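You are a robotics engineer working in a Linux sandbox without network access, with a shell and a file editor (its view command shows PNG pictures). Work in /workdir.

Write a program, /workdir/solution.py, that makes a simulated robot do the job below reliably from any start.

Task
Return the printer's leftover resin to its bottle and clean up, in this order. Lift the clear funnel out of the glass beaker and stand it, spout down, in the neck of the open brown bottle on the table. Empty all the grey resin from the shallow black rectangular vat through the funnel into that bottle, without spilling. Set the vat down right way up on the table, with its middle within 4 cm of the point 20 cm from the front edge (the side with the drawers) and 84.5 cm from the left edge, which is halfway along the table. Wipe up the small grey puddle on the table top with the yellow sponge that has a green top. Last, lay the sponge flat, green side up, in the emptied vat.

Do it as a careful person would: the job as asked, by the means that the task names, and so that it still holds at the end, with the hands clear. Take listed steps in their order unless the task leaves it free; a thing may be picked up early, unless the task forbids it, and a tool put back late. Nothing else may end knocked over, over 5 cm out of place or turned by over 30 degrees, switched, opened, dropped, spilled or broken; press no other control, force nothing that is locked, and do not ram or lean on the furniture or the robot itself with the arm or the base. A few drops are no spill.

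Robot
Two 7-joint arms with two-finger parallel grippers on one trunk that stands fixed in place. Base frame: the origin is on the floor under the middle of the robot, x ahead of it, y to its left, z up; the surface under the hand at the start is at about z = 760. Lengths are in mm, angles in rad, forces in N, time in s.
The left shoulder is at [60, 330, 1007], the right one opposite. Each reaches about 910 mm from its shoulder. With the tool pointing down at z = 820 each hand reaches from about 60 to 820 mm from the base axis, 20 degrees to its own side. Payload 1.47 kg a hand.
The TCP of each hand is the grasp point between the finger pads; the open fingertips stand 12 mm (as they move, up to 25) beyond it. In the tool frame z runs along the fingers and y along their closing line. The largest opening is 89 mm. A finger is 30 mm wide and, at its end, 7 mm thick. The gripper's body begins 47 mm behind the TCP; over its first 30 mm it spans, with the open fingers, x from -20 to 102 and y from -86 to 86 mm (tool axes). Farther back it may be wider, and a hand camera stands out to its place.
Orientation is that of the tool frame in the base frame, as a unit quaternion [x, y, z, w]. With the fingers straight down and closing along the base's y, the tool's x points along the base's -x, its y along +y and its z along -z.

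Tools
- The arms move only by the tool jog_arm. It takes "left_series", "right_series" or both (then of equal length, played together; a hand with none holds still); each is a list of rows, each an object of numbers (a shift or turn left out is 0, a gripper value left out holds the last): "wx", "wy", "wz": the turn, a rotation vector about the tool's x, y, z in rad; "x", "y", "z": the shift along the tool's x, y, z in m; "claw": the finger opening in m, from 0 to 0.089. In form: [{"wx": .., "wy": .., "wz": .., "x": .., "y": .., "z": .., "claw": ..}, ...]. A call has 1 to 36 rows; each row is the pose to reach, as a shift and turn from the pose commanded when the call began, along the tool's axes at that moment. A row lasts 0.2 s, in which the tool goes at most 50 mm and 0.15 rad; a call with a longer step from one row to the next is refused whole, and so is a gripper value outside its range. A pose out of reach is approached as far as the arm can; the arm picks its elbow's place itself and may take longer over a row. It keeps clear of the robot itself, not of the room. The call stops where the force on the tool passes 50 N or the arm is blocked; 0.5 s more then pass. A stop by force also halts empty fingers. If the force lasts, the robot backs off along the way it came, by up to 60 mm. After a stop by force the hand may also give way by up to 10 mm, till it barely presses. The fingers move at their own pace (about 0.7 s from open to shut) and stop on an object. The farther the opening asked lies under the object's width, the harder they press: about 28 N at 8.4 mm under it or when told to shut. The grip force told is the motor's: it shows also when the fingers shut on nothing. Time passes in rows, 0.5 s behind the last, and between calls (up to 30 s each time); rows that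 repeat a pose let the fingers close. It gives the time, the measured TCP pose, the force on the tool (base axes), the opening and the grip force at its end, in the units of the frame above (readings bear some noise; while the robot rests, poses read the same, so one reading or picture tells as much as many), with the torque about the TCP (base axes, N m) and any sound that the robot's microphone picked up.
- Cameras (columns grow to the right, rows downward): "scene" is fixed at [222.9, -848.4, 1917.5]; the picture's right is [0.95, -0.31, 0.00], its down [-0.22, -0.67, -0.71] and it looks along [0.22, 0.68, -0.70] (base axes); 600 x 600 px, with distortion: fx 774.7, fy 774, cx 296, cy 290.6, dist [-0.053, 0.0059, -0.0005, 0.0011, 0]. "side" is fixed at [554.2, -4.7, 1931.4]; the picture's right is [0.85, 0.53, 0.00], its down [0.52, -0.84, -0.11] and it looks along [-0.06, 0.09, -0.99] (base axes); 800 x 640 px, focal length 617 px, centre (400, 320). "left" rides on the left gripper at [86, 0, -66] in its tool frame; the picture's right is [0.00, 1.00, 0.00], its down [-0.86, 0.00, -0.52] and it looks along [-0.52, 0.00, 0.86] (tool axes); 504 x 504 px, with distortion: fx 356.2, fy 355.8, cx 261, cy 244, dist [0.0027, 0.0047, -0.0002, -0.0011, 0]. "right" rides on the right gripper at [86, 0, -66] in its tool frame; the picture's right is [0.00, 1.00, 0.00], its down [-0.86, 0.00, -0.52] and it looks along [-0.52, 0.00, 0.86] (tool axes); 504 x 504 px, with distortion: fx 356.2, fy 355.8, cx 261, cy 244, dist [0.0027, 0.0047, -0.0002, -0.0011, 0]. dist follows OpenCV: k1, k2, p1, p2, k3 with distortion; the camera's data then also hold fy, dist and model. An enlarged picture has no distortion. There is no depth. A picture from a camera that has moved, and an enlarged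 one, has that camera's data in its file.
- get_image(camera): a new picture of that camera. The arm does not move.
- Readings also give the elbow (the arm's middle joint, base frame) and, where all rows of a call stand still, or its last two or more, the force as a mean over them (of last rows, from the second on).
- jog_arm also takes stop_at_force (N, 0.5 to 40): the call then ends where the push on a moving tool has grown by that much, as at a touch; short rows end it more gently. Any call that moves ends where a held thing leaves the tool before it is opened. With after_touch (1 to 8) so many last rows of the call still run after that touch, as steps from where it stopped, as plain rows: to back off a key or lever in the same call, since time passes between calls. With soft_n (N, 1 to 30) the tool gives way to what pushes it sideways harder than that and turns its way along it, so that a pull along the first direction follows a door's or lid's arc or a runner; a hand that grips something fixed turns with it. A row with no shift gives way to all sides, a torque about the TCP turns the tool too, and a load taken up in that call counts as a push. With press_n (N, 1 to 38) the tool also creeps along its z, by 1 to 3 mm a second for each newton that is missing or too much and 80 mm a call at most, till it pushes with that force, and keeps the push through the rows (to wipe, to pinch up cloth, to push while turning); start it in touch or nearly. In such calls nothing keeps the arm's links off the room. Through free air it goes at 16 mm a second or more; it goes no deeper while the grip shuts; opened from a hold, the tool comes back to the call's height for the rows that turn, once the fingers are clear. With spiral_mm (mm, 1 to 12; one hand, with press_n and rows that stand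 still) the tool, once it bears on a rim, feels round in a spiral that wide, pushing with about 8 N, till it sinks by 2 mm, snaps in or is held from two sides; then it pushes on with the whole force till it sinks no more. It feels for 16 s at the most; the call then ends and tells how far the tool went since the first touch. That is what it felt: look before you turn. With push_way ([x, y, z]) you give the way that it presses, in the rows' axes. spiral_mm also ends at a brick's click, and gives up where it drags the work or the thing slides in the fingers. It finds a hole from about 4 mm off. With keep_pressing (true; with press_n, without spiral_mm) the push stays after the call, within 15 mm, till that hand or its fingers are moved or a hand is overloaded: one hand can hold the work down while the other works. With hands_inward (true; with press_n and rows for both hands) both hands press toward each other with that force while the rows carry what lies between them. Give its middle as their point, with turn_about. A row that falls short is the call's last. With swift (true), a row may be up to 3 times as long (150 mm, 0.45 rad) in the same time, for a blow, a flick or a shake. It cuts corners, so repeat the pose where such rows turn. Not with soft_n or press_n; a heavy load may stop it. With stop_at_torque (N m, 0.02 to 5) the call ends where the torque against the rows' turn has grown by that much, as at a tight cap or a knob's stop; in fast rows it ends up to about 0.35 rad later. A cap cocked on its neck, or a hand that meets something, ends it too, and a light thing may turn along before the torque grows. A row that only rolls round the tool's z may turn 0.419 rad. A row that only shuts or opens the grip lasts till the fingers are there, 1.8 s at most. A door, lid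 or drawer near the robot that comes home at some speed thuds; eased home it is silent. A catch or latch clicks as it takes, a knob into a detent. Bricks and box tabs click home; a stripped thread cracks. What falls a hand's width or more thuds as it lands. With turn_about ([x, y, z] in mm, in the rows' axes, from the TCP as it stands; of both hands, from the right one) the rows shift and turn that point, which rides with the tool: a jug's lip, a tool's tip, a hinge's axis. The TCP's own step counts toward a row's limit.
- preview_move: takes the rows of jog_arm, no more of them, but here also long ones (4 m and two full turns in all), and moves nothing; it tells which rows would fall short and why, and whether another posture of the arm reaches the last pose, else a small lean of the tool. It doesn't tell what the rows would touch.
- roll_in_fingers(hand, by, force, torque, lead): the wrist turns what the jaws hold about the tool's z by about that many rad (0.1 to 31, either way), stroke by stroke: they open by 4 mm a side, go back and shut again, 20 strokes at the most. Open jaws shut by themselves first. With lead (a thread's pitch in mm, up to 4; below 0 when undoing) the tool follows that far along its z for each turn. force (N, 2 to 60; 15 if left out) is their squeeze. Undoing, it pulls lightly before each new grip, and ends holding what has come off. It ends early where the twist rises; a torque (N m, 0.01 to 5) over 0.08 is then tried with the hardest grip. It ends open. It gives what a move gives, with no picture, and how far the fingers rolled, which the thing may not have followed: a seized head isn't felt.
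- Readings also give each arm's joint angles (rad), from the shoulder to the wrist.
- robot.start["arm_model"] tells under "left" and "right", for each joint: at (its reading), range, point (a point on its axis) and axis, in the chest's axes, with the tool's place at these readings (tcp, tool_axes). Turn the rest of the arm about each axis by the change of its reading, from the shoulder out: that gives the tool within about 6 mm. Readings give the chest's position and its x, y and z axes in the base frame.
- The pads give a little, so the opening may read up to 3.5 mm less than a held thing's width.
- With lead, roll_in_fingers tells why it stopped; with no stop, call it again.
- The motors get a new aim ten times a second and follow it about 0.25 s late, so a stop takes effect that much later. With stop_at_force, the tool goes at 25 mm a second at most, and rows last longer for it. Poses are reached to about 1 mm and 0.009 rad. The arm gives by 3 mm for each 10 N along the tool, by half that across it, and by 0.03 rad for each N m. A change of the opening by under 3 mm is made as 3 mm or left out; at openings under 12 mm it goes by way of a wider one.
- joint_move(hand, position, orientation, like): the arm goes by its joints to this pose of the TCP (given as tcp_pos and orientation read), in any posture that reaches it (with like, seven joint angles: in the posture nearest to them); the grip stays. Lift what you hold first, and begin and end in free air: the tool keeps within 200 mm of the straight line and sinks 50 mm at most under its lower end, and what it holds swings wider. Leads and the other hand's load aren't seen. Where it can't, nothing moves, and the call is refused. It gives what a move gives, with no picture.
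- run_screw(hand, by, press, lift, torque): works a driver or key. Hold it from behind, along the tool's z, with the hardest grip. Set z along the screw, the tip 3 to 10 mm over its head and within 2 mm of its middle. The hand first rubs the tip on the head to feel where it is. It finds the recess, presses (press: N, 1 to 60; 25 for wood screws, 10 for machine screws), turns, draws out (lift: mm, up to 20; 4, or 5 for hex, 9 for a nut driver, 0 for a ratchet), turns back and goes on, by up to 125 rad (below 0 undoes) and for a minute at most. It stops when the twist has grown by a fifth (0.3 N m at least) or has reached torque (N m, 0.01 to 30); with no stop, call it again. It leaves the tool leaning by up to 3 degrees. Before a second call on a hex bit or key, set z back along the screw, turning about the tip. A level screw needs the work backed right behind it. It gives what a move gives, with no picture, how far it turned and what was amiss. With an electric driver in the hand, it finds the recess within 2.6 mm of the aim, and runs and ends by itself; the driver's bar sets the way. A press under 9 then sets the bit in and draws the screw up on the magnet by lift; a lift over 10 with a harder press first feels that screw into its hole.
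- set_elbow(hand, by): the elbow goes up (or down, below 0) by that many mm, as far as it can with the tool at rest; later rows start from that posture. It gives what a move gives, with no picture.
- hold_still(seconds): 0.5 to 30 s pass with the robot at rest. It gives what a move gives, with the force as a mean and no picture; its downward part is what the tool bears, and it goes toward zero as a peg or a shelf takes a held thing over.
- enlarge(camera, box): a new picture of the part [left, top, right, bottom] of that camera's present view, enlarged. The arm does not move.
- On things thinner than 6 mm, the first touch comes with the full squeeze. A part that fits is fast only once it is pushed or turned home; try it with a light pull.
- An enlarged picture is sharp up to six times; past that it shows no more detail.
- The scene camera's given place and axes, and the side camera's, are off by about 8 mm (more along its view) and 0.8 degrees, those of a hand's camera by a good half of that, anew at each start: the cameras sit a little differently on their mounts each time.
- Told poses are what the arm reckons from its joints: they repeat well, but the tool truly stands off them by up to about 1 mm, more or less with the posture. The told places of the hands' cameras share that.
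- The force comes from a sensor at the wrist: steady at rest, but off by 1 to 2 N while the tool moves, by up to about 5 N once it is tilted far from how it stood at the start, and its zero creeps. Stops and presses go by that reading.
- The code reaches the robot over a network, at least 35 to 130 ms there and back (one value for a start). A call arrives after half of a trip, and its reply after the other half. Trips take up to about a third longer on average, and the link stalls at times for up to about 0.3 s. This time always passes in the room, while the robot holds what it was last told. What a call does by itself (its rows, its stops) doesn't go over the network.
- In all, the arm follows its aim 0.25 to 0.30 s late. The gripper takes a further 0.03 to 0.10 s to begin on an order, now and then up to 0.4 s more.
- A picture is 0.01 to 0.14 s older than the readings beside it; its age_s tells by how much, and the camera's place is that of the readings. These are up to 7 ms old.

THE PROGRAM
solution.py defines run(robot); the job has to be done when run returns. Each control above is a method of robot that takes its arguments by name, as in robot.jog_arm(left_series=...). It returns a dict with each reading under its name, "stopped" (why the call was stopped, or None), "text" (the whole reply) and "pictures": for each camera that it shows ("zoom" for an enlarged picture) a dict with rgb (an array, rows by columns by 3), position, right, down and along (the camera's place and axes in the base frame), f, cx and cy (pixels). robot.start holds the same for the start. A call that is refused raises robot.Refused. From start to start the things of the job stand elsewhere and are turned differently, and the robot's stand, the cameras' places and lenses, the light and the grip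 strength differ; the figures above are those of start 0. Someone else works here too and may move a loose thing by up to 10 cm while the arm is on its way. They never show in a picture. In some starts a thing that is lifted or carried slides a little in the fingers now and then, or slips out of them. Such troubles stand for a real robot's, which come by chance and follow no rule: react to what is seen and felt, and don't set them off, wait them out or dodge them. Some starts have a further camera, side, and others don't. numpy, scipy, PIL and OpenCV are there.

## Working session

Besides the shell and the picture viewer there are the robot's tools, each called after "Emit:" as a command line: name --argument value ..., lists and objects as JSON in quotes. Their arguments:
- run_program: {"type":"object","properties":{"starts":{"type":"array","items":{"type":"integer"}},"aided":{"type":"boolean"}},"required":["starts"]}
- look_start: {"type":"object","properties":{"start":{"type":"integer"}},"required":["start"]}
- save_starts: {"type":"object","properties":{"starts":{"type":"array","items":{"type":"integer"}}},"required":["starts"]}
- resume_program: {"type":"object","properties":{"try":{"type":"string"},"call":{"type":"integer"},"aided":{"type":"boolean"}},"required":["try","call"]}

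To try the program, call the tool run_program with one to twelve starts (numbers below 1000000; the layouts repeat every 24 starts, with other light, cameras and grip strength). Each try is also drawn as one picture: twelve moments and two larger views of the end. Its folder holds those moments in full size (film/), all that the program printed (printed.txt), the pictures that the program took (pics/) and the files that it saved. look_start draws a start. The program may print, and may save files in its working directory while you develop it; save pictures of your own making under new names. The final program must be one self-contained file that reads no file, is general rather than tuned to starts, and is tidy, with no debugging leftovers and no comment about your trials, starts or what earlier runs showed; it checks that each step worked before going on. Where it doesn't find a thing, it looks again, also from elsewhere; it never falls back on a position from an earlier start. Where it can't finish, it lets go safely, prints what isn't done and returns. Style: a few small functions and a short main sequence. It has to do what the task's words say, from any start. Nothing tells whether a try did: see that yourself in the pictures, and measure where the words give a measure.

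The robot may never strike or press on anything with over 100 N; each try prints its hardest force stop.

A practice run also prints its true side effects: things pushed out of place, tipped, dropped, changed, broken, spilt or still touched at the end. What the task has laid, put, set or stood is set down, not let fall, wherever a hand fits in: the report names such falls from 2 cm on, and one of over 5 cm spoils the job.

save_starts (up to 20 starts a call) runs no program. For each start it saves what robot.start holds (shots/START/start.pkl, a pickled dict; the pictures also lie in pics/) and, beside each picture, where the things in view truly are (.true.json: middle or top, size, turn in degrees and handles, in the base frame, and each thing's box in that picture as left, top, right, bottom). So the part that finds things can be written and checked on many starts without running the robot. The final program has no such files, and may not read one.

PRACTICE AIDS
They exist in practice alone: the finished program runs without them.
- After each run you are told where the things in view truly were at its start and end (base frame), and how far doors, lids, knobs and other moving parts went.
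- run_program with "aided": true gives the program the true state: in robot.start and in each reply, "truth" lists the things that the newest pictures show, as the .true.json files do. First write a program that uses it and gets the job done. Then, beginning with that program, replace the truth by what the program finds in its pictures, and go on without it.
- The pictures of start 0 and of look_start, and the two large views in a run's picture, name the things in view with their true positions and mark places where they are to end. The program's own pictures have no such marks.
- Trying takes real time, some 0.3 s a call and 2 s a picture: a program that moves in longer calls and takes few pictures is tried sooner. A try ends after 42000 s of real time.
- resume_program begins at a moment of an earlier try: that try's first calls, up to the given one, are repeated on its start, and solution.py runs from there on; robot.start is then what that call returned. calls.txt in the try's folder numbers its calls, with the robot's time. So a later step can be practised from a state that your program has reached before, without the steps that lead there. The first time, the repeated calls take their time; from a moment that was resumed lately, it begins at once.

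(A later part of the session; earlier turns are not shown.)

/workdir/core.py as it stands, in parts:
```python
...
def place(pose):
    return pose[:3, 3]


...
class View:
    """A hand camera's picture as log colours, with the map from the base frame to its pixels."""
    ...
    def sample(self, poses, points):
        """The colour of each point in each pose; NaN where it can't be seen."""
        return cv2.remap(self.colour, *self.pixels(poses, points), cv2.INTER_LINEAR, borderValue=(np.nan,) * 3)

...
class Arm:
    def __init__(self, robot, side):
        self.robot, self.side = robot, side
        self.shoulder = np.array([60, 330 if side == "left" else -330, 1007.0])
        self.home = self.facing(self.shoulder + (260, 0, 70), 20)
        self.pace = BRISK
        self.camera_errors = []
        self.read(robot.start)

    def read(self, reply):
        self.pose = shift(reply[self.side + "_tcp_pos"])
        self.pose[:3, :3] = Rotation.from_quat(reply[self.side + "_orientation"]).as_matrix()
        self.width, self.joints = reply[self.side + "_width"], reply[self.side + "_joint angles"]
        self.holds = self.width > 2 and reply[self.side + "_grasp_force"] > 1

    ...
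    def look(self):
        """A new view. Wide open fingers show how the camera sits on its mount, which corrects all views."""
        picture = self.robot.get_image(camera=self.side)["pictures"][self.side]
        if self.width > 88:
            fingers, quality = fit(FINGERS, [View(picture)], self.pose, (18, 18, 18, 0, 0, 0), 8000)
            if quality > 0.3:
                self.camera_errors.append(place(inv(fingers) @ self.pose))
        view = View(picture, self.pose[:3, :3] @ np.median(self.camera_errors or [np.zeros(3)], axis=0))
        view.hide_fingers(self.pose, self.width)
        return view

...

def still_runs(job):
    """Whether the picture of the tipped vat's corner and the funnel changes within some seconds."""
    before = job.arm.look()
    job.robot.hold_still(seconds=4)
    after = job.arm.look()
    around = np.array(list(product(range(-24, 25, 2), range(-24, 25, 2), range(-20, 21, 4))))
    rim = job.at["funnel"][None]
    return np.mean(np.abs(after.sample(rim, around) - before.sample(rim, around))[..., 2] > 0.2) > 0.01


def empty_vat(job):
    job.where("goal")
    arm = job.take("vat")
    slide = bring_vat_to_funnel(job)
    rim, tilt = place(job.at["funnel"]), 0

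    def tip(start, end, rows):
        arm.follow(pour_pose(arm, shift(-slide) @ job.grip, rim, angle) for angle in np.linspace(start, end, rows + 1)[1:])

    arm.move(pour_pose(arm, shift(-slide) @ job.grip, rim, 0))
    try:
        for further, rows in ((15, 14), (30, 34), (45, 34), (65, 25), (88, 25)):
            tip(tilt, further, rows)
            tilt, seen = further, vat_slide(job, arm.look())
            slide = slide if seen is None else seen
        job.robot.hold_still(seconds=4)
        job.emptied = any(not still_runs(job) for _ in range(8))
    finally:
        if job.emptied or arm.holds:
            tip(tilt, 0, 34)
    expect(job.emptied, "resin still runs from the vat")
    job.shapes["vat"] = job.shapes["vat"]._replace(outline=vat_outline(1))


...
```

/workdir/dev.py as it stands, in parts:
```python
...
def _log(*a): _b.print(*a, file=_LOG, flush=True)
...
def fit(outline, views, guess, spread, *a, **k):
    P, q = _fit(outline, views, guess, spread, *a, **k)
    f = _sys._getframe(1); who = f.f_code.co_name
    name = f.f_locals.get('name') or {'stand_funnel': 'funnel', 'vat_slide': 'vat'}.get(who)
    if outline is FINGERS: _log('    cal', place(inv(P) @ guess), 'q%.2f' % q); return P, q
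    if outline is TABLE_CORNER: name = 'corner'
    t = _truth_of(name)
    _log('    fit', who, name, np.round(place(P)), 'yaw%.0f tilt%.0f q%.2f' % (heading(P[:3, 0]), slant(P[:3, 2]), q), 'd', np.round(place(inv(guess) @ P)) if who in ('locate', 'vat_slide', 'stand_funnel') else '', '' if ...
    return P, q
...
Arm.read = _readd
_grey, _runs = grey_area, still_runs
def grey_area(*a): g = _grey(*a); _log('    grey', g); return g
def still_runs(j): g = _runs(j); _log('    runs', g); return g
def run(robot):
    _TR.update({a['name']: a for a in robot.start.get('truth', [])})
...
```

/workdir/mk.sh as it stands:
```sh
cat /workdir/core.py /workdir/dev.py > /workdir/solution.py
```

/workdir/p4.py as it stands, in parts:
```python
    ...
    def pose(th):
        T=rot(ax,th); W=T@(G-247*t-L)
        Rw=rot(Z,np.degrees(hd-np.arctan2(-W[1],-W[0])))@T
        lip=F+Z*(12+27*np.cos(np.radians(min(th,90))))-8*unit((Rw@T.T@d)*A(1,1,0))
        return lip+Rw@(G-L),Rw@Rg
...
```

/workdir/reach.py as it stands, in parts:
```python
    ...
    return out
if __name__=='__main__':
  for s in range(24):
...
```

View /workdir/runs/012_start0/film.png

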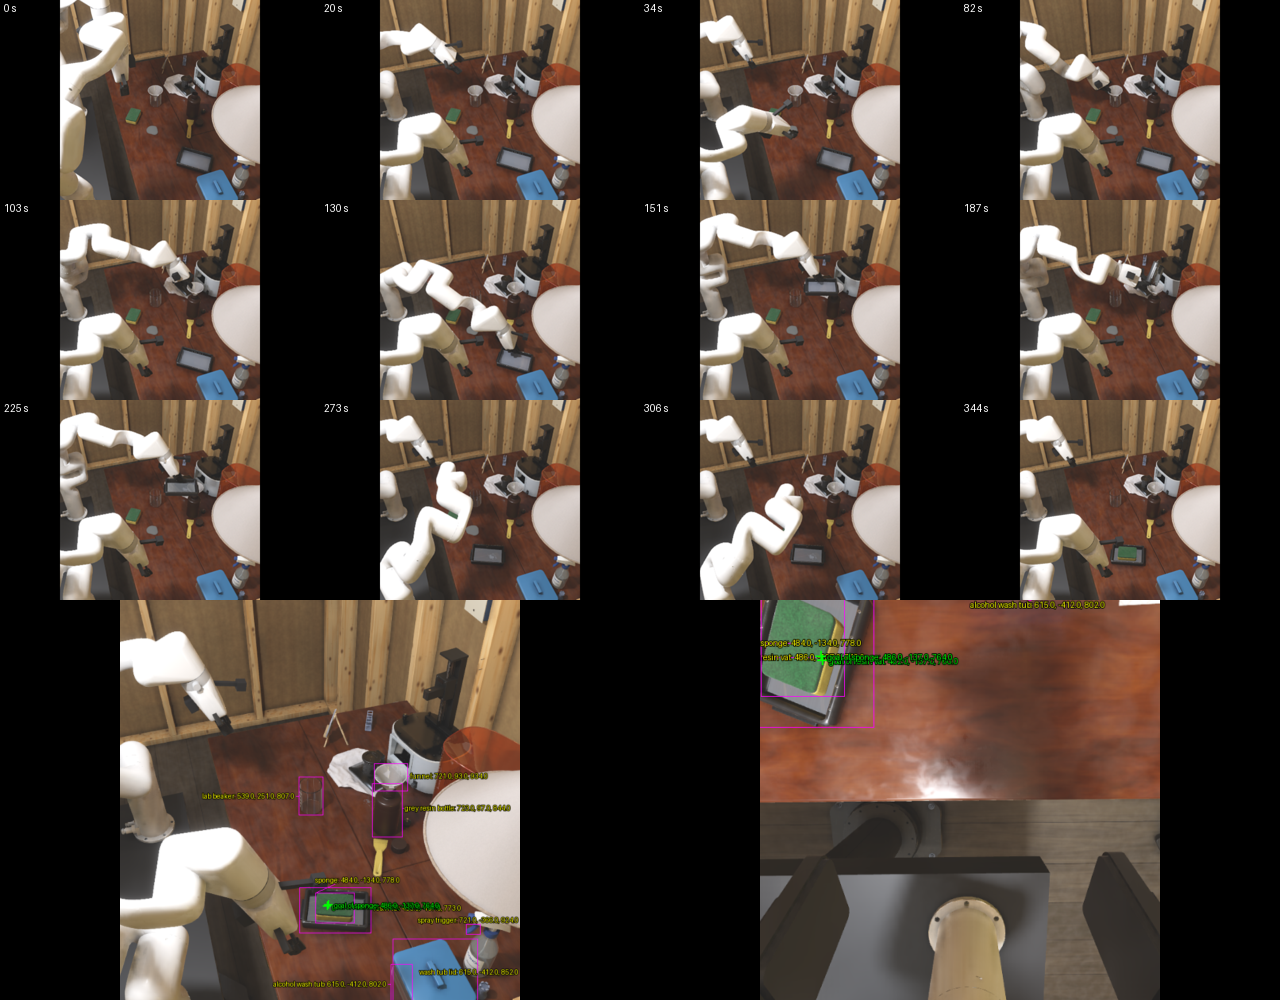

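```bash
cd /workdir; ls runs/012_start0 | head -70; grep -v '^  [lr] ' runs/012_start0/log.txt | cut -c1-170
```

```text
calls.txt
d01_survey.pkl
d02_survey.pkl
d03_survey.pkl
d04_survey.pkl
d05_survey.pkl
d06_approach.pkl
d07_approach.pkl
d08_approach.pkl
d09_stand_funnel.pkl
d10_stand_funnel.pkl
d11_put.pkl
d12_approach.pkl
d13_approach.pkl
d14_approach.pkl
d15_check_vat_grip.pkl
d16_check_vat_grip.pkl
d17_check_vat_grip.pkl
d18_empty_vat.pkl
d19_empty_vat.pkl
d20_empty_vat.pkl
d21_empty_vat.pkl
d22_empty_vat.pkl
d23_still_runs.pkl
d24_still_runs.pkl
d25_still_runs.pkl
d26_still_runs.pkl
d27_still_runs.pkl
d28_still_runs.pkl
d29_still_runs.pkl
d30_still_runs.pkl
d31_still_runs.pkl
d32_still_runs.pkl
d33_put.pkl
d34_approach.pkl
d35_approach.pkl
d36_approach.pkl
d37_look_past_load.pkl
d38_look_past_load.pkl
d39_look_past_load.pkl
d40_put.pkl
d41_lay_sponge.pkl
film
film.png
log.txt
pics
printed.txt
solution.py
look 1 survey fun[540 245 831] t0 res[ 605 -210  773] t0 gre[723  97 844] t0 spo[381 175 776] tNone
    cal [1.4 3.4 4.7] q0.50
look 2 survey 
    cal [1.4 4.  5.4] q0.47
look 3 survey 
    cal [2.  4.3 5.8] q0.66
look 4 survey 
    cal [-7.9  0.3  8.9] q0.65
look 5 survey 
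    cal [-4.7 -1.9  3.9] q0.40
    fit survey corner [281. 707. 760.] yaw0 tilt0 q0.72 d  
    fit <genexpr> None [537. 251. 875.] yaw-0 tilt1 q0.80 d  
    fit <genexpr> None [611. 130. 975.] yaw-0 tilt11 q0.18 d  
    fit <genexpr> None [722. 101. 928.] yaw0 tilt0 q0.56 d  
    fit <genexpr> None [ 609. -204.  760.] yaw-37 tilt0 q0.64 d  
    fit <genexpr> None [381. 176. 760.] yaw57 tilt0 q0.86 d  
    fit <genexpr> None [460.  54. 760.] yaw0 tilt0 q0.93 d  
look 6 approach 
    fit locate funnel [537. 248. 874.] yaw-9 tilt1 q0.92 d [-0. -3.  0.] ERR [-3. -1.  0.]
look 7 approach 
    fit locate funnel [538. 250. 874.] yaw-9 tilt1 q0.89 d [1. 2. 0.] ERR [-2.  0.  0.]
look 8 approach 
    fit locate funnel [540. 249. 873.] yaw-9 tilt1 q0.82 d [ 2. -0. -1.] ERR [ 0. -0. -1.]
look 9 stand_funnel fun[ 721   97 1001] t1
    fit stand_funnel funnel [ 722.   99. 1043.] yaw-8 tilt1 q0.68 d [-0. -2. -3.] ERR [ 0. -2. -1.]
    fit locate bottle [720.  95. 928.] yaw0 tilt0 q0.59 d [-2. -5.  0.] ERR [-3. -2.  0.]
look 10 stand_funnel fun[ 720   92 1005] t0
    fit stand_funnel funnel [ 721.   95. 1047.] yaw-20 tilt1 q0.68 d [ 0. -0.  0.] ERR [-1. -1. -1.]
    fit locate bottle [720.  95. 928.] yaw0 tilt0 q0.60 d [-0.  0.  0.] ERR [-3. -2.  0.]
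look 11 put fun[721  93 934] t3
    fit locate funnel [719.  97. 977.] yaw-20 tilt2 q0.88 d [-2.  2.  0.] ERR [-4.  0. -0.]
look 12 approach 
    fit locate vat [ 608. -208.  760.] yaw-36 tilt0 q0.66 d [ 1. -4.  0.] ERR [3. 2. 0.]
look 13 approach 
    fit locate vat [ 607. -209.  760.] yaw-36 tilt0 q0.65 d [-1. -1.  0.] ERR [2. 1. 0.]
look 14 approach 
    fit locate vat [ 607. -209.  760.] yaw-37 tilt0 q0.68 d [-0.  0.  0.] ERR [2. 1. 0.]
look 15 check_vat_grip res[ 607 -209  892] t1
    fit vat_slide vat [ 606. -210.  880.] yaw-36 tilt1 q0.82 d [-0. -1. -0.] ERR [-1. -1.  1.]
look 16 check_vat_grip res[ 485 -139 1021] t1
    fit vat_slide vat [ 485. -139. 1010.] yaw-19 tilt1 q0.85 d [ 0. -1.  0.] ERR [0. 0. 2.]
look 17 check_vat_grip res[ 613   10 1020] t1
    fit vat_slide vat [ 613.   10. 1008.] yaw-18 tilt1 q0.84 d [-0. -1. -0.] ERR [-0. -0.  2.]
    fit locate funnel [720.  98. 977.] yaw-20 tilt3 q0.81 d [0. 1. 0.] ERR [-3.  1. -0.]
look 18 empty_vat res[ 647   42 1031] t14
    fit vat_slide vat [ 645.   39. 1019.] yaw4 tilt16 q0.87 d [-0. -1. -0.] ERR [-2. -3.  2.]
look 19 empty_vat res[ 693   23 1047] t29
    fit vat_slide vat [ 692.   16. 1037.] yaw36 tilt31 q0.64 d [-0. -1.  0.] ERR [-1. -7.  3.]
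look 20 empty_vat res[ 720   31 1062] t44
    fit vat_slide vat [ 723.   22. 1054.] yaw54 tilt46 q0.63 d [-0. -0.  0.] ERR [ 3. -9.  6.]
look 21 empty_vat res[ 724   56 1077] t64
    fit vat_slide vat [ 730.   47. 1073.] yaw58 tilt66 q0.68 d [ 0. -1.  0.] ERR [ 6. -9.  9.]
look 22 empty_vat res[ 704   83 1080] t87
    fit vat_slide vat [ 713.   73. 1081.] yaw46 tilt88 q0.75 d [-0. -1.  0.] ERR [  9. -10.  14.]
look 23 still_runs 
look 24 still_runs 
    runs True
look 25 still_runs 
look 26 still_runs 
    runs True
look 27 still_runs 
look 28 still_runs 
    runs True
look 29 still_runs 
look 30 still_runs 
    runs True
look 31 still_runs 
look 32 still_runs 
    runs False
look 33 put res[ 486 -137  773] t0
    fit locate vat [ 487. -137.  760.] yaw-22 tilt0 q0.71 d [ 1. -0.  0.] ERR [ 1. -0.  0.]
look 34 approach 
    cal [-7.6  0.  10. ] q0.59
    fit locate sponge [380. 177. 759.] yaw56 tilt0 q0.85 d [ 1.  1. -1.] ERR [-1.  2. -1.]
look 35 approach 
    cal [ 1.3 -3.9  0.9] q0.33
    fit locate sponge [380. 178. 762.] yaw56 tilt0 q0.86 d [1. 0. 2.] ERR [-1.  3.  2.]
look 36 approach 
    cal [-7.5  0.3  9.2] q0.68
    fit locate sponge [381. 175. 760.] yaw56 tilt0 q0.70 d [-2. -2. -0.] ERR [-0.  0. -0.]
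look 37 look_past_load spo[ 329   81 1038] tNone
look 38 look_past_load spo[ 481  -78 1040] tNone
    grey 0
look 39 look_past_load spo[ 417 -169 1040] tNone
    fit locate vat [ 486. -134.  760.] yaw-22 tilt0 q0.63 d [-2.  3.  0.] ERR [0. 3. 0.]
look 40 put spo[ 484 -134  778] tNone
    cal [-7.2  0.9  8.6] q0.70
    fit locate sponge [ 485. -132.  762.] yaw-22 tilt0 q0.62 d [-1.  1.  2.] ERR [1. 2. 0.]
look 41 lay_sponge 
    cal [-7.1  0.8  8.4] q0.70
    fit locate vat [ 482. -134.  760.] yaw-23 tilt0 q0.56 d [-3. -2.  0.] ERR [-4.  3.  0.]
## Done.
```

```bash
cd /workdir && cat tools.py mont.py rs.py; grep -E 'runs|grey|##|cal' runs/012_start1/log.txt | cut -c1-100 | tr '\n' ';'
cat > sh.py <<'E'
import sys,glob,pickle,numpy as np,cv2
def load(run,n): return pickle.load(open(glob.glob(f'runs/{run}/d{n:02d}_*.pkl')[0],'rb'))
if __name__=='__main__':
    run=sys.argv[1]; ns=eval(sys.argv[2]); box=eval(sys.argv[3]) if len(sys.argv)>3 else None
    cols=int(sys.argv[4]) if len(sys.argv)>4 else min(4,len(ns)); W=min(504,1400//cols)
    ims=[]
    for n in ns:
        im=load(run,n)['pic']['rgb']
        if box: im=im[box[1]:box[3],box[0]:box[2]]
        im=cv2.resize(im,(W,int(W*im.shape[0]/im.shape[1])),interpolation=cv2.INTER_CUBIC).copy()
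        cv2.putText(im,str(n),(4,16),0,.55,(255,255,0),2); ims.append(im)
    while len(ims)%cols: ims.append(ims[0]*0)
    cv2.imwrite('v/a.png',np.vstack([np.hstack(ims[i:i+cols]) for i in range(0,len(ims),cols)])[...,::-1])
E
python sh.py 012_start0 'range(21,33)'
```

```text
import pickle, json, glob, numpy as np, cv2
from base import *
from mont import mont
def start(s): return pickle.load(open(f'shots/{s}/start.pkl','rb'))
def truth(s):
    T={}
    for f in glob.glob(f'shots/{s}/pics/*.true.json'):
        for t in json.load(open(f))['things']: T[t['name']]=t
    return T
def projd(c,P):
    d=np.atleast_2d(P)-c['position']; z=d@c['along']; x=d@c['right']/z; y=d@c['down']/z
    if 'dist' in c:
        k1,k2,p1,p2,k3=c['dist']; r=x*x+y*y; g=1+k1*r+k2*r*r+k3*r**3
        x,y=x*g+2*p1*x*y+p2*(r+2*x*x),y*g+p1*(r+2*y*y)+2*p2*x*y
    return np.c_[c['cx']+c['f']*x,c['cy']+c.get('fy',c['f'])*y]
def ray(c,u,v):
    K=np.array([[c['f'],0,c['cx']],[0,c.get('fy',c['f']),c['cy']],[0,0,1]])
    x,y=cv2.undistortPoints(np.array([[[u,v]]],float),K,np.array(c.get('dist',np.zeros(5)),float))[0,0]
    return c['along']+x*c['right']+y*c['down']
def onz(c,u,v,z):
    d=ray(c,u,v); return c['position']+d*(z-c['position'][2])/d[2]
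def ld(run,pat):
    return [(f,pickle.load(open(f,'rb'))) for f in sorted(glob.glob(f'runs/{run}/d*{pat}*.pkl'))]
def sheet(run,pats,out='v/a.png',cols=6,sz=320):
    L=[x for p in pats for x in ld(run,p)]
    mont([d['pic']['rgb'][...,::-1] for f,d in L],cols,out,(sz,sz),[f.split('/')[-1][1:-4] for f,d in L])
import sys, cv2, numpy as np
def mont(ims, cols, out, size=None, labels=None):
    r=[]
    for i,im in enumerate(ims):
        if isinstance(im,str): im=cv2.imread(im)
        if size: im=cv2.resize(im,size,interpolation=cv2.INTER_AREA)
        im=im.copy()
        if labels: cv2.putText(im,str(labels[i]),(5,22),0,0.7,(0,255,255),2)
        r.append(im)
    while len(r)%cols: r.append(np.zeros_like(r[0]))
    cv2.imwrite(out,np.vstack([np.hstack(r[i:i+cols]) for i in range(0,len(r),cols)]))
import glob
RUNS=[r.split('/')[-1] for r in sorted(glob.glob('runs/009*')+glob.glob('runs/010*'))]
    cal [-0.3 -1.4  3.2] q0.35;    cal [-7.6  1.9  8.7] q0.56;    cal [-7.9  1.8  8.7] q0.74;    cal [-0.4  7.2  4.7] q0.59;    cal [2.6 5.  0.9] q0.35;look 23 still_runs ;look 24 still_runs ;    runs True;look 25 still_runs ;look 26 still_runs ;    runs True;look 27 still_runs ;look 28 still_runs ;    runs True;look 29 still_runs ;look 30 still_runs ;    runs True;look 31 still_runs ;look 32 still_runs ;    runs False;    cal [-8.   2.6  8.9] q0.76;    cal [-8.2  2.3  9.5] q0.75;    cal [-8.1  2.3  9. ] q0.73;    grey 0;    cal [-7.3  2.3  8.7] q0.69;    cal [-7.4  2.4  8.6] q0.69;## Done.;
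```

View /workdir/v/a.png

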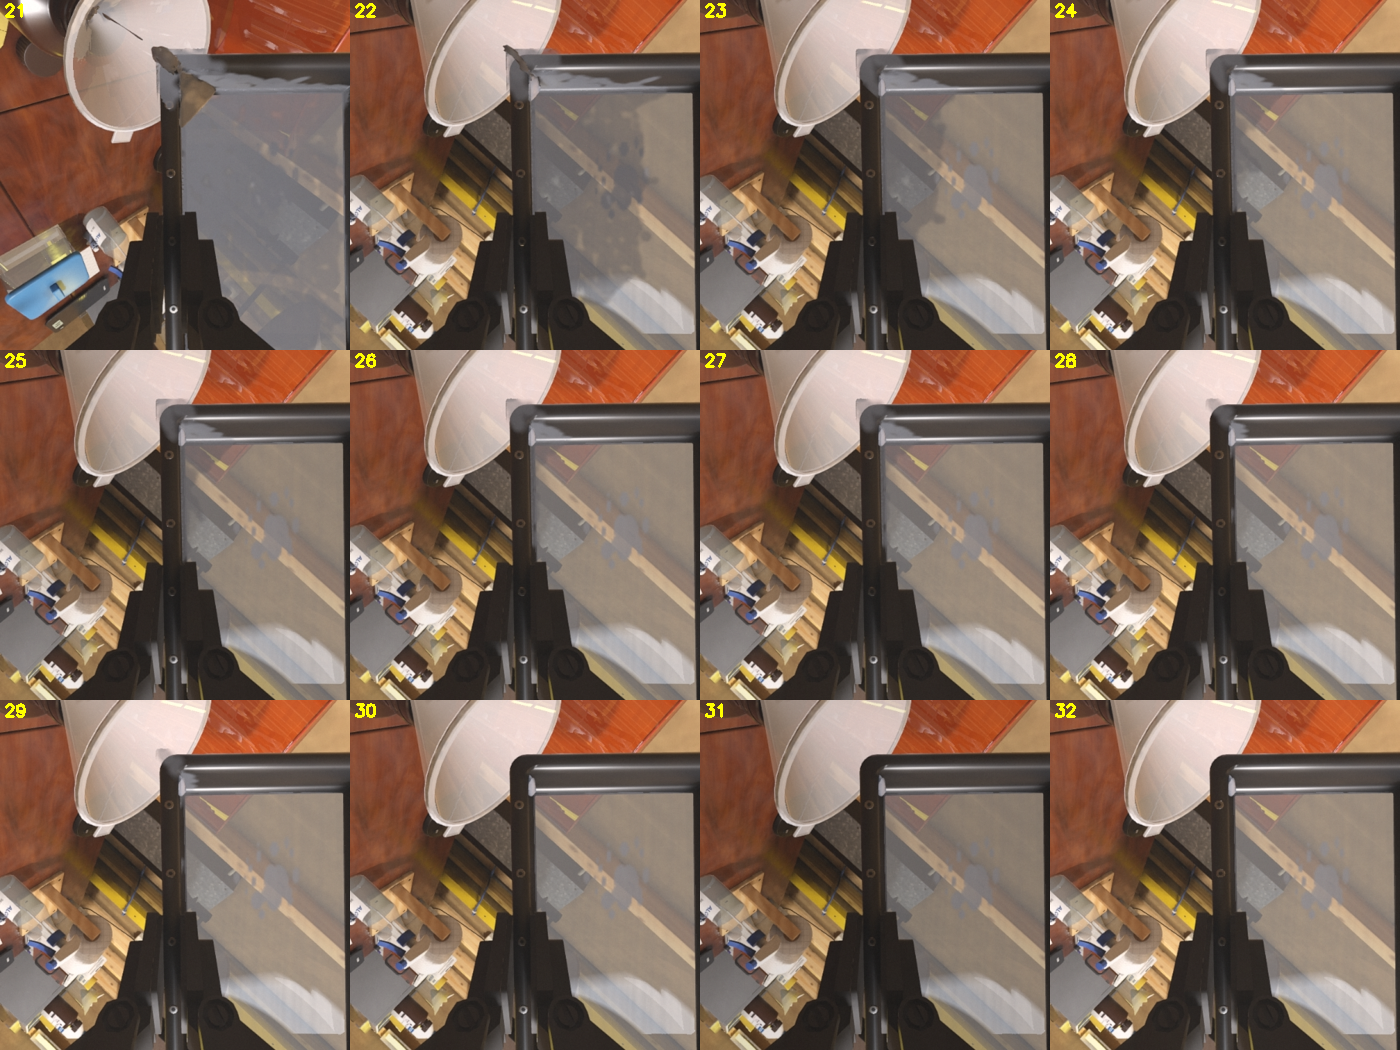

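```bash
cd /workdir && python - <<'E'
s=open('core.py').read()
s=s.replace("""        self.camera_errors = []
""","""        self.camera_error, self.camera_quality = np.zeros(3), 0.3
""")
s=s.replace("""            if quality > 0.3:
                self.camera_errors.append(place(inv(fingers) @ self.pose))
        view = View(picture, self.pose[:3, :3] @ np.median(self.camera_errors or [np.zeros(3)], axis=0))
""","""            if quality > self.camera_quality:
                self.camera_error, self.camera_quality = place(inv(fingers) @ self.pose), quality
        view = View(picture, self.pose[:3, :3] @ self.camera_error)
""")
a=s.index("def still_runs"); b=s.index("def empty_vat")
s=s[:a]+'''def drains(job):
    """Waits for the picture of the tipped vat's corner and the funnel to stop changing."""
    around = np.array(list(product(range(-24, 25, 2), range(-24, 25, 2), range(-20, 21, 4))))
    before = np.inf
    for _ in range(10):
        job.robot.hold_still(seconds=6)
        after = job.arm.look().sample(job.at["funnel"][None], around) @ BLUE
        if np.mean(np.abs(after - before) > 0.2) < 0.01:
            return True
        before = after
    return False


'''+s[b:]
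s=s.replace("""        job.robot.hold_still(seconds=4)
        job.emptied = any(not still_runs(job) for _ in range(8))
""","""        job.emptied = drains(job)
""")
open('core.py','w').write(s)
d=open('dev.py').read()
d=d.replace("np.median(self.camera_errors or [np.zeros(3)], axis=0)","self.camera_error")
d=d.replace("_grey, _runs = grey_area, still_runs","_grey = grey_area").replace("def still_runs(j): g = _runs(j); _log('    runs', g); return g\n","")
d=d.replace("name = f.f_locals.get('name') or","name = f.f_locals.get('name') or (f.f_back.f_locals.get('name') if who == '<genexpr>' else None) or")
open('dev.py','w').write(d)
E
sh mk.sh; python -c "import solution"; rm -f log.txt
```

```text
(no output)
```

Emit:
run_program --starts '[2,3,4,5,6,8]' --aided true

```text
start 2: the program ran to its end; ended at 403 s after 119 calls; force stops 0; side effects: none; picture: runs/013_start2/film.png
truly, at the start (base frame, mm): funnel middle [490.0, 295.0, 831.0], turned -90.0 degrees; resin bottle top [658.0, 220.0, 764.0], turned 98.0 degrees; resin vat middle [508.0, -155.0, 773.0], turned 108.0 degrees; grey resin bottle middle [658.0, 220.0, 844.0], turned 98.0 degrees; table top top [632.0, -87.0, 760.0], turned -90.0 degrees; sponge middle [520.0, 180.0, 776.0]; vat top [508.0, -155.0, 764.0], turned 108.0 degrees
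truly, at the end (base frame, mm): funnel middle [660.0, 217.0, 934.0], turned -96.0 degrees; resin vat middle [434.0, -88.0, 773.0], turned 156.0 degrees; grey resin bottle middle [660.0, 222.0, 844.0], turned 98.0 degrees; table top top [632.0, -87.0, 760.0], turned -90.0 degrees; sponge middle [435.0, -88.0, 778.0]; vat top [434.0, -88.0, 764.0], turned 156.0 degrees; lab beaker middle [489.0, 302.0, 807.0], turned -91.0 degrees; wash tub lid middle [565.0, -362.0, 852.0], turned -90.0 degrees; alcohol wash tub middle [565.0, -362.0, 802.0], turned -90.0 degrees; lamp swing arm middle [732.0, -320.0, 1241.0], turned to 80.0 degrees (shut 0.0, open 80.0)
truly, parts that move: left table drawer slides from 0 (shut) to 330 (open) mm: 0 at the start, 0 to 0 on the way, 0 at the end; spray trigger turns from 0 (shut) to 26 (open) degrees: -0 at the start, -0 to -0 on the way, -0 at the end; lamp swing arm turns from 0 (shut) to 80 (open) degrees: 80 at the start, 80 to 80 on the way, 80 at the end; middle table drawer slides from 0 (shut) to 330 (open) mm: 0 at the start, 0 to 0 on the way, 0 at the end; easel back leg turns from 0 (shut) to 34 (open) degrees: -0 at the start, -0 to -0 on the way, -0 at the end; right vat clamp turns from 0 (shut) to 90 (open) degrees: 0 at the start, 0 to 0 on the way, 0 at the end; printer power switch slides from 0 (shut) to 9 (open) mm: -0 at the start, -0 to -0 on the way, -0 at the end; printer print button slides from 0 (shut) to 2 (open) mm: -0 at the start, -0 to -0 on the way, -0 at the end
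Looking again: the funnel has not been found
Done.

start 3: the program ran to its end; ended at 480 s after 149 calls; force stops 0; side effects: none; picture: runs/013_start3/film.png
truly, at the start (base frame, mm): funnel middle [440.0, 245.0, 831.0], turned -90.0 degrees; resin vat middle [473.0, -195.0, 773.0], turned 21.0 degrees; grey resin bottle middle [607.0, 155.0, 844.0], turned 143.0 degrees; table top top [582.0, -137.0, 760.0], turned -90.0 degrees; sponge middle [451.0, 141.0, 776.0]; vat top [473.0, -195.0, 764.0], turned 21.0 degrees
truly, at the end (base frame, mm): funnel middle [606.0, 150.0, 933.0], turned -97.0 degrees; resin vat middle [389.0, -145.0, 773.0], turned 15.0 degrees; grey resin bottle middle [607.0, 155.0, 844.0], turned 143.0 degrees; table top top [582.0, -137.0, 760.0], turned -90.0 degrees; sponge middle [386.0, -144.0, 778.0]; vat top [389.0, -145.0, 764.0], turned 15.0 degrees; wash tub lid middle [515.0, -412.0, 852.0], turned -90.0 degrees; lab beaker middle [437.0, 252.0, 807.0], turned -91.0 degrees; spray trigger middle [621.0, -366.0, 924.0], turned to -0.0 degrees (shut 0.0, open 26.0); alcohol wash tub middle [515.0, -412.0, 802.0], turned -90.0 degrees; lamp swing arm middle [682.0, -370.0, 1241.0], turned to 80.0 degrees (shut 0.0, open 80.0); alcohol spray bottle middle [645.0, -380.0, 865.0], turned -30.0 degrees; printed plaque middle [603.0, 541.0, 844.0], turned -121.0 degrees; small easel middle [602.0, 542.0, 821.0], turned -121.0 degrees; grey printed rook middle [630.0, -450.0, 781.0], turned -90.0 degrees
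truly, parts that move: spray trigger turns from 0 (shut) to 26 (open) degrees: -0 at the start, -0 to -0 on the way, -0 at the end; lamp swing arm turns from 0 (shut) to 80 (open) degrees: 80 at the start, 80 to 80 on the way, 80 at the end; middle table drawer slides from 0 (shut) to 330 (open) mm: 0 at the start, 0 to 0 on the way, 0 at the end; printer print button slides from 0 (shut) to 2 (open) mm: -0 at the start, -0 to -0 on the way, -0 at the end; printer clean button slides from 0 (shut) to 2 (open) mm: -0 at the start, -0 to -0 on the way, -0 at the end; printer power switch slides from 0 (shut) to 9 (open) mm: -0 at the start, -0 to -0 on the way, -0 at the end; printer home button slides from 0 (shut) to 2 (open) mm: -0 at the start, -0 to -0 on the way, -0 at the end; printer up button slides from 0 (shut) to 2 (open) mm: -0 at the start, -0 to -0 on the way, -0 at the end
Looking again: the bottle has not been found
Looking again: the funnel is not straight in the fingers
Done.

start 4: the program ran to its end; ended at 401 s after 123 calls; force stops 0; side effects: none; picture: runs/013_start4/film.png
truly, at the start (base frame, mm): funnel middle [540.0, 295.0, 831.0], turned -90.0 degrees; resin bottle top [693.0, 205.0, 764.0], turned 31.0 degrees; resin vat middle [568.0, -165.0, 773.0], turned -159.0 degrees; grey resin bottle middle [693.0, 205.0, 844.0], turned 31.0 degrees; table top top [682.0, -87.0, 760.0], turned -90.0 degrees; sponge middle [431.0, 306.0, 776.0]; vat top [568.0, -165.0, 764.0], turned -159.0 degrees
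truly, at the end (base frame, mm): funnel middle [692.0, 200.0, 934.0], turned -97.0 degrees; resin vat middle [493.0, -90.0, 773.0], turned -165.0 degrees; grey resin bottle middle [693.0, 205.0, 844.0], turned 31.0 degrees; table top top [682.0, -87.0, 760.0], turned -90.0 degrees; sponge middle [492.0, -88.0, 778.0]; vat top [493.0, -90.0, 764.0], turned -165.0 degrees; lab beaker middle [540.0, 301.0, 807.0], turned -91.0 degrees; wash tub lid middle [615.0, -362.0, 852.0], turned -90.0 degrees; alcohol wash tub middle [615.0, -362.0, 802.0], turned -90.0 degrees; spray trigger middle [721.0, -316.0, 924.0], turned to -0.0 degrees (shut 0.0, open 26.0)
truly, parts that move: spray trigger turns from 0 (shut) to 26 (open) degrees: -0 at the start, -0 to -0 on the way, -0 at the end; middle table drawer slides from 0 (shut) to 330 (open) mm: 0 at the start, 0 to 0 on the way, 0 at the end; left table drawer slides from 0 (shut) to 330 (open) mm: 0 at the start, 0 to 0 on the way, 0 at the end; right vat clamp turns from 0 (shut) to 90 (open) degrees: 0 at the start, 0 to 0 on the way, 0 at the end; printer power switch slides from 0 (shut) to 9 (open) mm: -0 at the start, -0 to -0 on the way, -0 at the end; printer print button slides from 0 (shut) to 2 (open) mm: -0 at the start, -0 to -0 on the way, -0 at the end; printer clean button slides from 0 (shut) to 2 (open) mm: -0 at the start, -0 to -0 on the way, -0 at the end; easel back leg turns from 0 (shut) to 34 (open) degrees: -0 at the start, -0 to -0 on the way, -0 at the end
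Looking again: the funnel has not been found
Done.

start 5: the program ran to its end; ended at 453 s after 142 calls; force stops 0; side effects: none; picture: runs/013_start5/film.png
truly, at the start (base frame, mm): funnel middle [540.0, 245.0, 831.0], turned -90.0 degrees; resin vat middle [529.0, -221.0, 773.0], turned -86.0 degrees; grey resin bottle middle [707.0, 156.0, 844.0], turned -12.0 degrees; table top top [682.0, -137.0, 760.0], turned -90.0 degrees; sponge middle [405.0, 202.0, 776.0]; vat top [529.0, -221.0, 764.0], turned -86.0 degrees
truly, at the end (base frame, mm): funnel middle [707.0, 151.0, 934.0], turned -91.0 degrees; resin vat middle [488.0, -141.0, 773.0], turned -23.0 degrees; grey resin bottle middle [707.0, 156.0, 844.0], turned -12.0 degrees; table top top [682.0, -137.0, 760.0], turned -90.0 degrees; sponge middle [488.0, -139.0, 778.0]; vat top [488.0, -141.0, 764.0], turned -23.0 degrees; lab beaker middle [539.0, 252.0, 807.0], turned -90.0 degrees; wash tub lid middle [615.0, -412.0, 852.0], turned -90.0 degrees; alcohol wash tub middle [615.0, -412.0, 802.0], turned -90.0 degrees; spray trigger middle [721.0, -366.0, 924.0], turned to -0.0 degrees (shut 0.0, open 26.0)
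truly, parts that move: spray trigger turns from 0 (shut) to 26 (open) degrees: -0 at the start, -0 to -0 on the way, -0 at the end; middle table drawer slides from 0 (shut) to 330 (open) mm: 0 at the start, 0 to 0 on the way, 0 at the end; left table drawer slides from 0 (shut) to 330 (open) mm: 0 at the start, 0 to 0 on the way, 0 at the end; easel back leg turns from 0 (shut) to 34 (open) degrees: -0 at the start, -0 to -0 on the way, -0 at the end; right vat clamp turns from 0 (shut) to 90 (open) degrees: 0 at the start, 0 to 0 on the way, 0 at the end; printer power switch slides from 0 (shut) to 9 (open) mm: -0 at the start, -0 to -0 on the way, -0 at the end; printer print button slides from 0 (shut) to 2 (open) mm: -0 at the start, -0 to -0 on the way, -0 at the end; lamp swing arm turns from 0 (shut) to 80 (open) degrees: 80 at the start, 80 to 80 on the way, 80 at the end
Looking again: the vat has slid in the fingers
Done.

start 6: the program ran to its end; ended at 653 s after 227 calls; force stops 0; side effects: vat is still touched; sponge was laid on the spill, not wiped over it; picture: runs/013_start6/film.png
truly, at the start (base frame, mm): funnel middle [490.0, 296.0, 831.0], turned -90.0 degrees; resin bottle top [644.0, 199.0, 764.0], turned -5.0 degrees; resin vat middle [532.0, -140.0, 773.0], turned 20.0 degrees; grey resin bottle middle [644.0, 199.0, 844.0], turned -5.0 degrees; table top top [633.0, -86.0, 760.0], turned -90.0 degrees; sponge middle [330.0, 272.0, 776.0]; vat top [532.0, -140.0, 764.0], turned 20.0 degrees
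truly, at the end (base frame, mm): funnel middle [643.0, 195.0, 933.0], turned -100.0 degrees; resin bottle top [644.0, 199.0, 764.0], turned -5.0 degrees; resin vat middle [548.0, 183.0, 1019.0], turned 42.0 degrees; grey resin bottle middle [644.0, 199.0, 844.0], turned -5.0 degrees; table top top [633.0, -86.0, 760.0], turned -90.0 degrees; sponge middle [330.0, 272.0, 776.0]; vat top [548.0, 183.0, 1010.0], turned 42.0 degrees; resin bottle cap middle [679.0, 61.0, 771.0], turned -90.0 degrees; plastic scraper middle [612.0, 46.0, 765.0], turned -117.0 degrees; lab beaker middle [489.0, 302.0, 807.0], turned -91.0 degrees; plate thumb screw middle [741.0, 139.0, 768.0], turned -90.0 degrees; build plate middle [719.0, 376.0, 804.0], turned -75.0 degrees; printer power switch middle [825.0, 271.0, 783.0], slid to -0.0 (shut 0.0, open 9.0); printer hood middle [938.0, 95.0, 891.0], turned -67.0 degrees; printer print button middle [812.0, 315.0, 782.0], slid to -0.0 (shut 0.0, open 2.0); printer clean button middle [807.0, 341.0, 782.0], slid to -0.0 (shut 0.0, open 2.0)
truly, parts that move: left table drawer slides from 0 (shut) to 330 (open) mm: 0 at the start, 0 to 0 on the way, 0 at the end; spray trigger turns from 0 (shut) to 26 (open) degrees: -0 at the start, -0 to -0 on the way, -0 at the end; lamp swing arm turns from 0 (shut) to 80 (open) degrees: 80 at the start, 80 to 80 on the way, 80 at the end; middle table drawer slides from 0 (shut) to 330 (open) mm: 0 at the start, 0 to 0 on the way, 0 at the end; printer clean button slides from 0 (shut) to 2 (open) mm: -0 at the start, -0 to -0 on the way, -0 at the end; printer home button slides from 0 (shut) to 2 (open) mm: -0 at the start, -0 to -0 on the way, -0 at the end; printer power switch slides from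 0 (shut) to 9 (open) mm: -0 at the start, -0 to -0 on the way, -0 at the end; printer print button slides from 0 (shut) to 2 (open) mm: -0 at the start, -0 to -0 on the way, -0 at the end
Looking again: the bottle has not been found
Looking again: row 1 steps farther than a row can; nothing moved
Looking again: the right arm fell short
Looking again: row 1 steps farther than a row can; nothing moved
Looking again: the right arm fell short
Looking again: row 1 steps farther than a row can; nothing moved
Looking again: row 1 steps farther than a row can; nothing moved
Looking again: row 1 steps farther than a row can; nothing moved
Not done: empty the vat; set the vat down in its place; wipe up the puddle; lay the sponge in the vat

start 8: the program ran to its end; ended at 608 s after 188 calls; force stops 0; side effects: sponge was laid on the spill, not wiped over it; picture: runs/013_start8/film.png
truly, at the start (base frame, mm): funnel middle [490.0, 246.0, 831.0], turned -90.0 degrees; resin bottle top [637.0, 147.0, 764.0], turned 24.0 degrees; resin vat middle [525.0, -196.0, 773.0], turned 168.0 degrees; grey resin bottle middle [637.0, 147.0, 844.0], turned 24.0 degrees; table top top [633.0, -136.0, 760.0], turned -90.0 degrees; sponge middle [334.0, 210.0, 776.0]; vat top [525.0, -196.0, 764.0], turned 168.0 degrees
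truly, at the end (base frame, mm): funnel middle [637.0, 142.0, 933.0], turned -96.0 degrees; resin vat middle [438.0, -137.0, 773.0], turned -167.0 degrees; grey resin bottle middle [637.0, 147.0, 844.0], turned 24.0 degrees; table top top [633.0, -136.0, 760.0], turned -90.0 degrees; sponge middle [334.0, 210.0, 776.0]; vat top [438.0, -137.0, 764.0], turned -167.0 degrees; lab beaker middle [490.0, 252.0, 807.0], turned -89.0 degrees; wash tub lid middle [565.0, -412.0, 852.0], turned -90.0 degrees; spray trigger middle [671.0, -366.0, 924.0], turned to -0.0 degrees (shut 0.0, open 26.0); alcohol wash tub middle [565.0, -412.0, 802.0], turned -90.0 degrees; left table drawer middle [450.0, 366.0, 658.0], slid to 0.0 (shut 0.0, open 330.0); lamp swing arm middle [732.0, -370.0, 1241.0], turned to 80.0 degrees (shut 0.0, open 80.0)
truly, parts that move: left table drawer slides from 0 (shut) to 330 (open) mm: 0 at the start, 0 to 0 on the way, 0 at the end; spray trigger turns from 0 (shut) to 26 (open) degrees: -0 at the start, -0 to -0 on the way, -0 at the end; lamp swing arm turns from 0 (shut) to 80 (open) degrees: 80 at the start, 80 to 80 on the way, 80 at the end; middle table drawer slides from 0 (shut) to 330 (open) mm: 0 at the start, 0 to 0 on the way, 0 at the end; printer print button slides from 0 (shut) to 2 (open) mm: -0 at the start, -0 to -0 on the way, -0 at the end; printer clean button slides from 0 (shut) to 2 (open) mm: -0 at the start, -0 to -0 on the way, -0 at the end; right vat clamp turns from 0 (shut) to 90 (open) degrees: 0 at the start, 0 to 0 on the way, 0 at the end; printer power switch slides from 0 (shut) to 9 (open) mm: -0 at the start, -0 to -0 on the way, -0 at the end
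Looking again: the bottle has not been found
Looking again: the vat has slid in the fingers
Looking again: stopped in row 5 (right hand): the held thing left the tool; the commanded pose is now the measured one
Looking again: stopped in row 4 (right hand): the held thing left the tool; the commanded pose is now the measured one
Looking again: stopped in row 14 (right hand): the held thing left the tool; the commanded pose is now the measured one
Looking again: something is in the way to the sponge
Looking again: the left arm fell short
Not done: wipe up the puddle; lay the sponge in the vat
```

```bash
cd /workdir; for s in 2 3 4 5 6 8; do echo == $s; grep -E 'genexpr|corner|##' runs/013_start$s/log.txt | head -15 | cut -c1-110 | sed 's/    fit <genexpr>//; s/ d  / /' | grep -E 'funnel|bottle|##'; done
```

```text
== 2
 funnel [598. -62. 871.] yaw0 tilt13 q0.09 ERR [ 108. -362.   -3.]
 funnel [500.  20. 982.] yaw-1 tilt11 q0.09 ERR [  10. -279.  108.]
 bottle [ 494. -135.  928.] yaw0 tilt0 q0.16 ERR [-164. -355.    0.]
## Looking again: the funnel has not been found
 funnel [489. 299. 875.] yaw0 tilt1 q0.61 ERR [-1. -1.  1.]
 funnel [457. 147. 976.] yaw-0 tilt9 q0.12 ERR [ -33. -152.  102.]
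 bottle [660. 219. 928.] yaw0 tilt0 q0.43 ERR [ 2. -1.  0.]
== 3
 funnel [438. 249. 871.] yaw0 tilt6 q0.81 ERR [-2. -0. -3.]
 funnel [540.  31. 972.] yaw-0 tilt12 q0.07 ERR [ 100. -219.   98.]
 bottle [606. 153. 928.] yaw0 tilt0 q0.35 ERR [-1. -2.  0.]
## Looking again: the bottle has not been found
 funnel [439. 249. 870.] yaw0 tilt1 q0.65 ERR [-1. -1. -4.]
 funnel [436.  75. 975.] yaw-0 tilt10 q0.12 ERR [  -4. -174.  101.]
 bottle [605. 155. 928.] yaw0 tilt0 q0.50 ERR [-2. -0.  0.]
== 4
 funnel [631. 171. 878.] yaw0 tilt9 q0.19 ERR [  91. -128.    4.]
 funnel [498.   9. 972.] yaw0 tilt12 q0.08 ERR [ -42. -290.   98.]
 bottle [ 580. -106.  928.] yaw0 tilt0 q0.13 ERR [-113. -311.    0.]
## Looking again: the funnel has not been found
 funnel [537. 300. 871.] yaw0 tilt1 q0.75 ERR [-3.  1. -3.]
 funnel [533. 148. 972.] yaw0 tilt2 q0.12 ERR [  -7. -151.   98.]
 bottle [690. 205. 928.] yaw0 tilt0 q0.44 ERR [-3.  0.  0.]
== 5
 funnel [540. 251. 869.] yaw0 tilt3 q0.54 ERR [ 0.  2. -5.]
 funnel [527.  34. 977.] yaw0 tilt9 q0.09 ERR [ -13. -216.  103.]
 bottle [704. 157. 928.] yaw0 tilt0 q0.38 ERR [-3.  1.  0.]
## Looking again: the vat has slid in the fingers
 funnel [711. 160. 869.] yaw0 tilt9 q0.18 ERR [   3.    5. -108.]
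 funnel [708. 158. 972.] yaw0 tilt2 q0.73 ERR [ 1.  3. -5.]
 bottle [683. 179. 928.] yaw0 tilt0 q0.17 ERR [-24.  23.   0.]
== 6
 funnel [489. 297. 878.] yaw0 tilt3 q0.81 ERR [-1. -3.  4.]
 funnel [496.  60. 978.] yaw-0 tilt13 q0.09 ERR [   6. -240.  104.]
 bottle [556. -35. 928.] yaw0 tilt0 q0.13 ERR [ -88. -234.    0.]
## Looking again: the bottle has not been found
 funnel [489. 298. 878.] yaw-0 tilt2 q0.68 ERR [-1. -3.  4.]
 funnel [537.  88. 977.] yaw-0 tilt3 q0.11 ERR [  47. -213.  103.]
 bottle [645. 198. 928.] yaw0 tilt0 q0.43 ERR [ 1. -1.  0.]
== 8
 funnel [491. 250. 870.] yaw0 tilt8 q0.63 ERR [ 1. -0. -4.]
 funnel [535.   4. 974.] yaw1 tilt15 q0.08 ERR [  45. -246.  100.]
 bottle [638. 146. 928.] yaw0 tilt0 q0.34 ERR [ 1. -1.  0.]
## Looking again: the bottle has not been found
 funnel [489. 251. 872.] yaw0 tilt1 q0.48 ERR [-1.  1. -2.]
 funnel [455. 144. 974.] yaw0 tilt6 q0.16 ERR [ -35. -106.  100.]
 bottle [640. 147. 928.] yaw0 tilt0 q0.43 ERR [ 3. -0.  0.]
```

```bash
cd /workdir && python - <<'E'
from sh import load
import cv2,numpy as np
rows=[np.hstack([cv2.resize(load(f'013_start{s}',n)['pic']['rgb'],(300,300),interpolation=cv2.INTER_AREA) for n in range(1,6)]) for s in (2,3,4,6)]
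cv2.imwrite('v/a.png',np.vstack(rows)[...,::-1])
E
```

```text
(no output)
```

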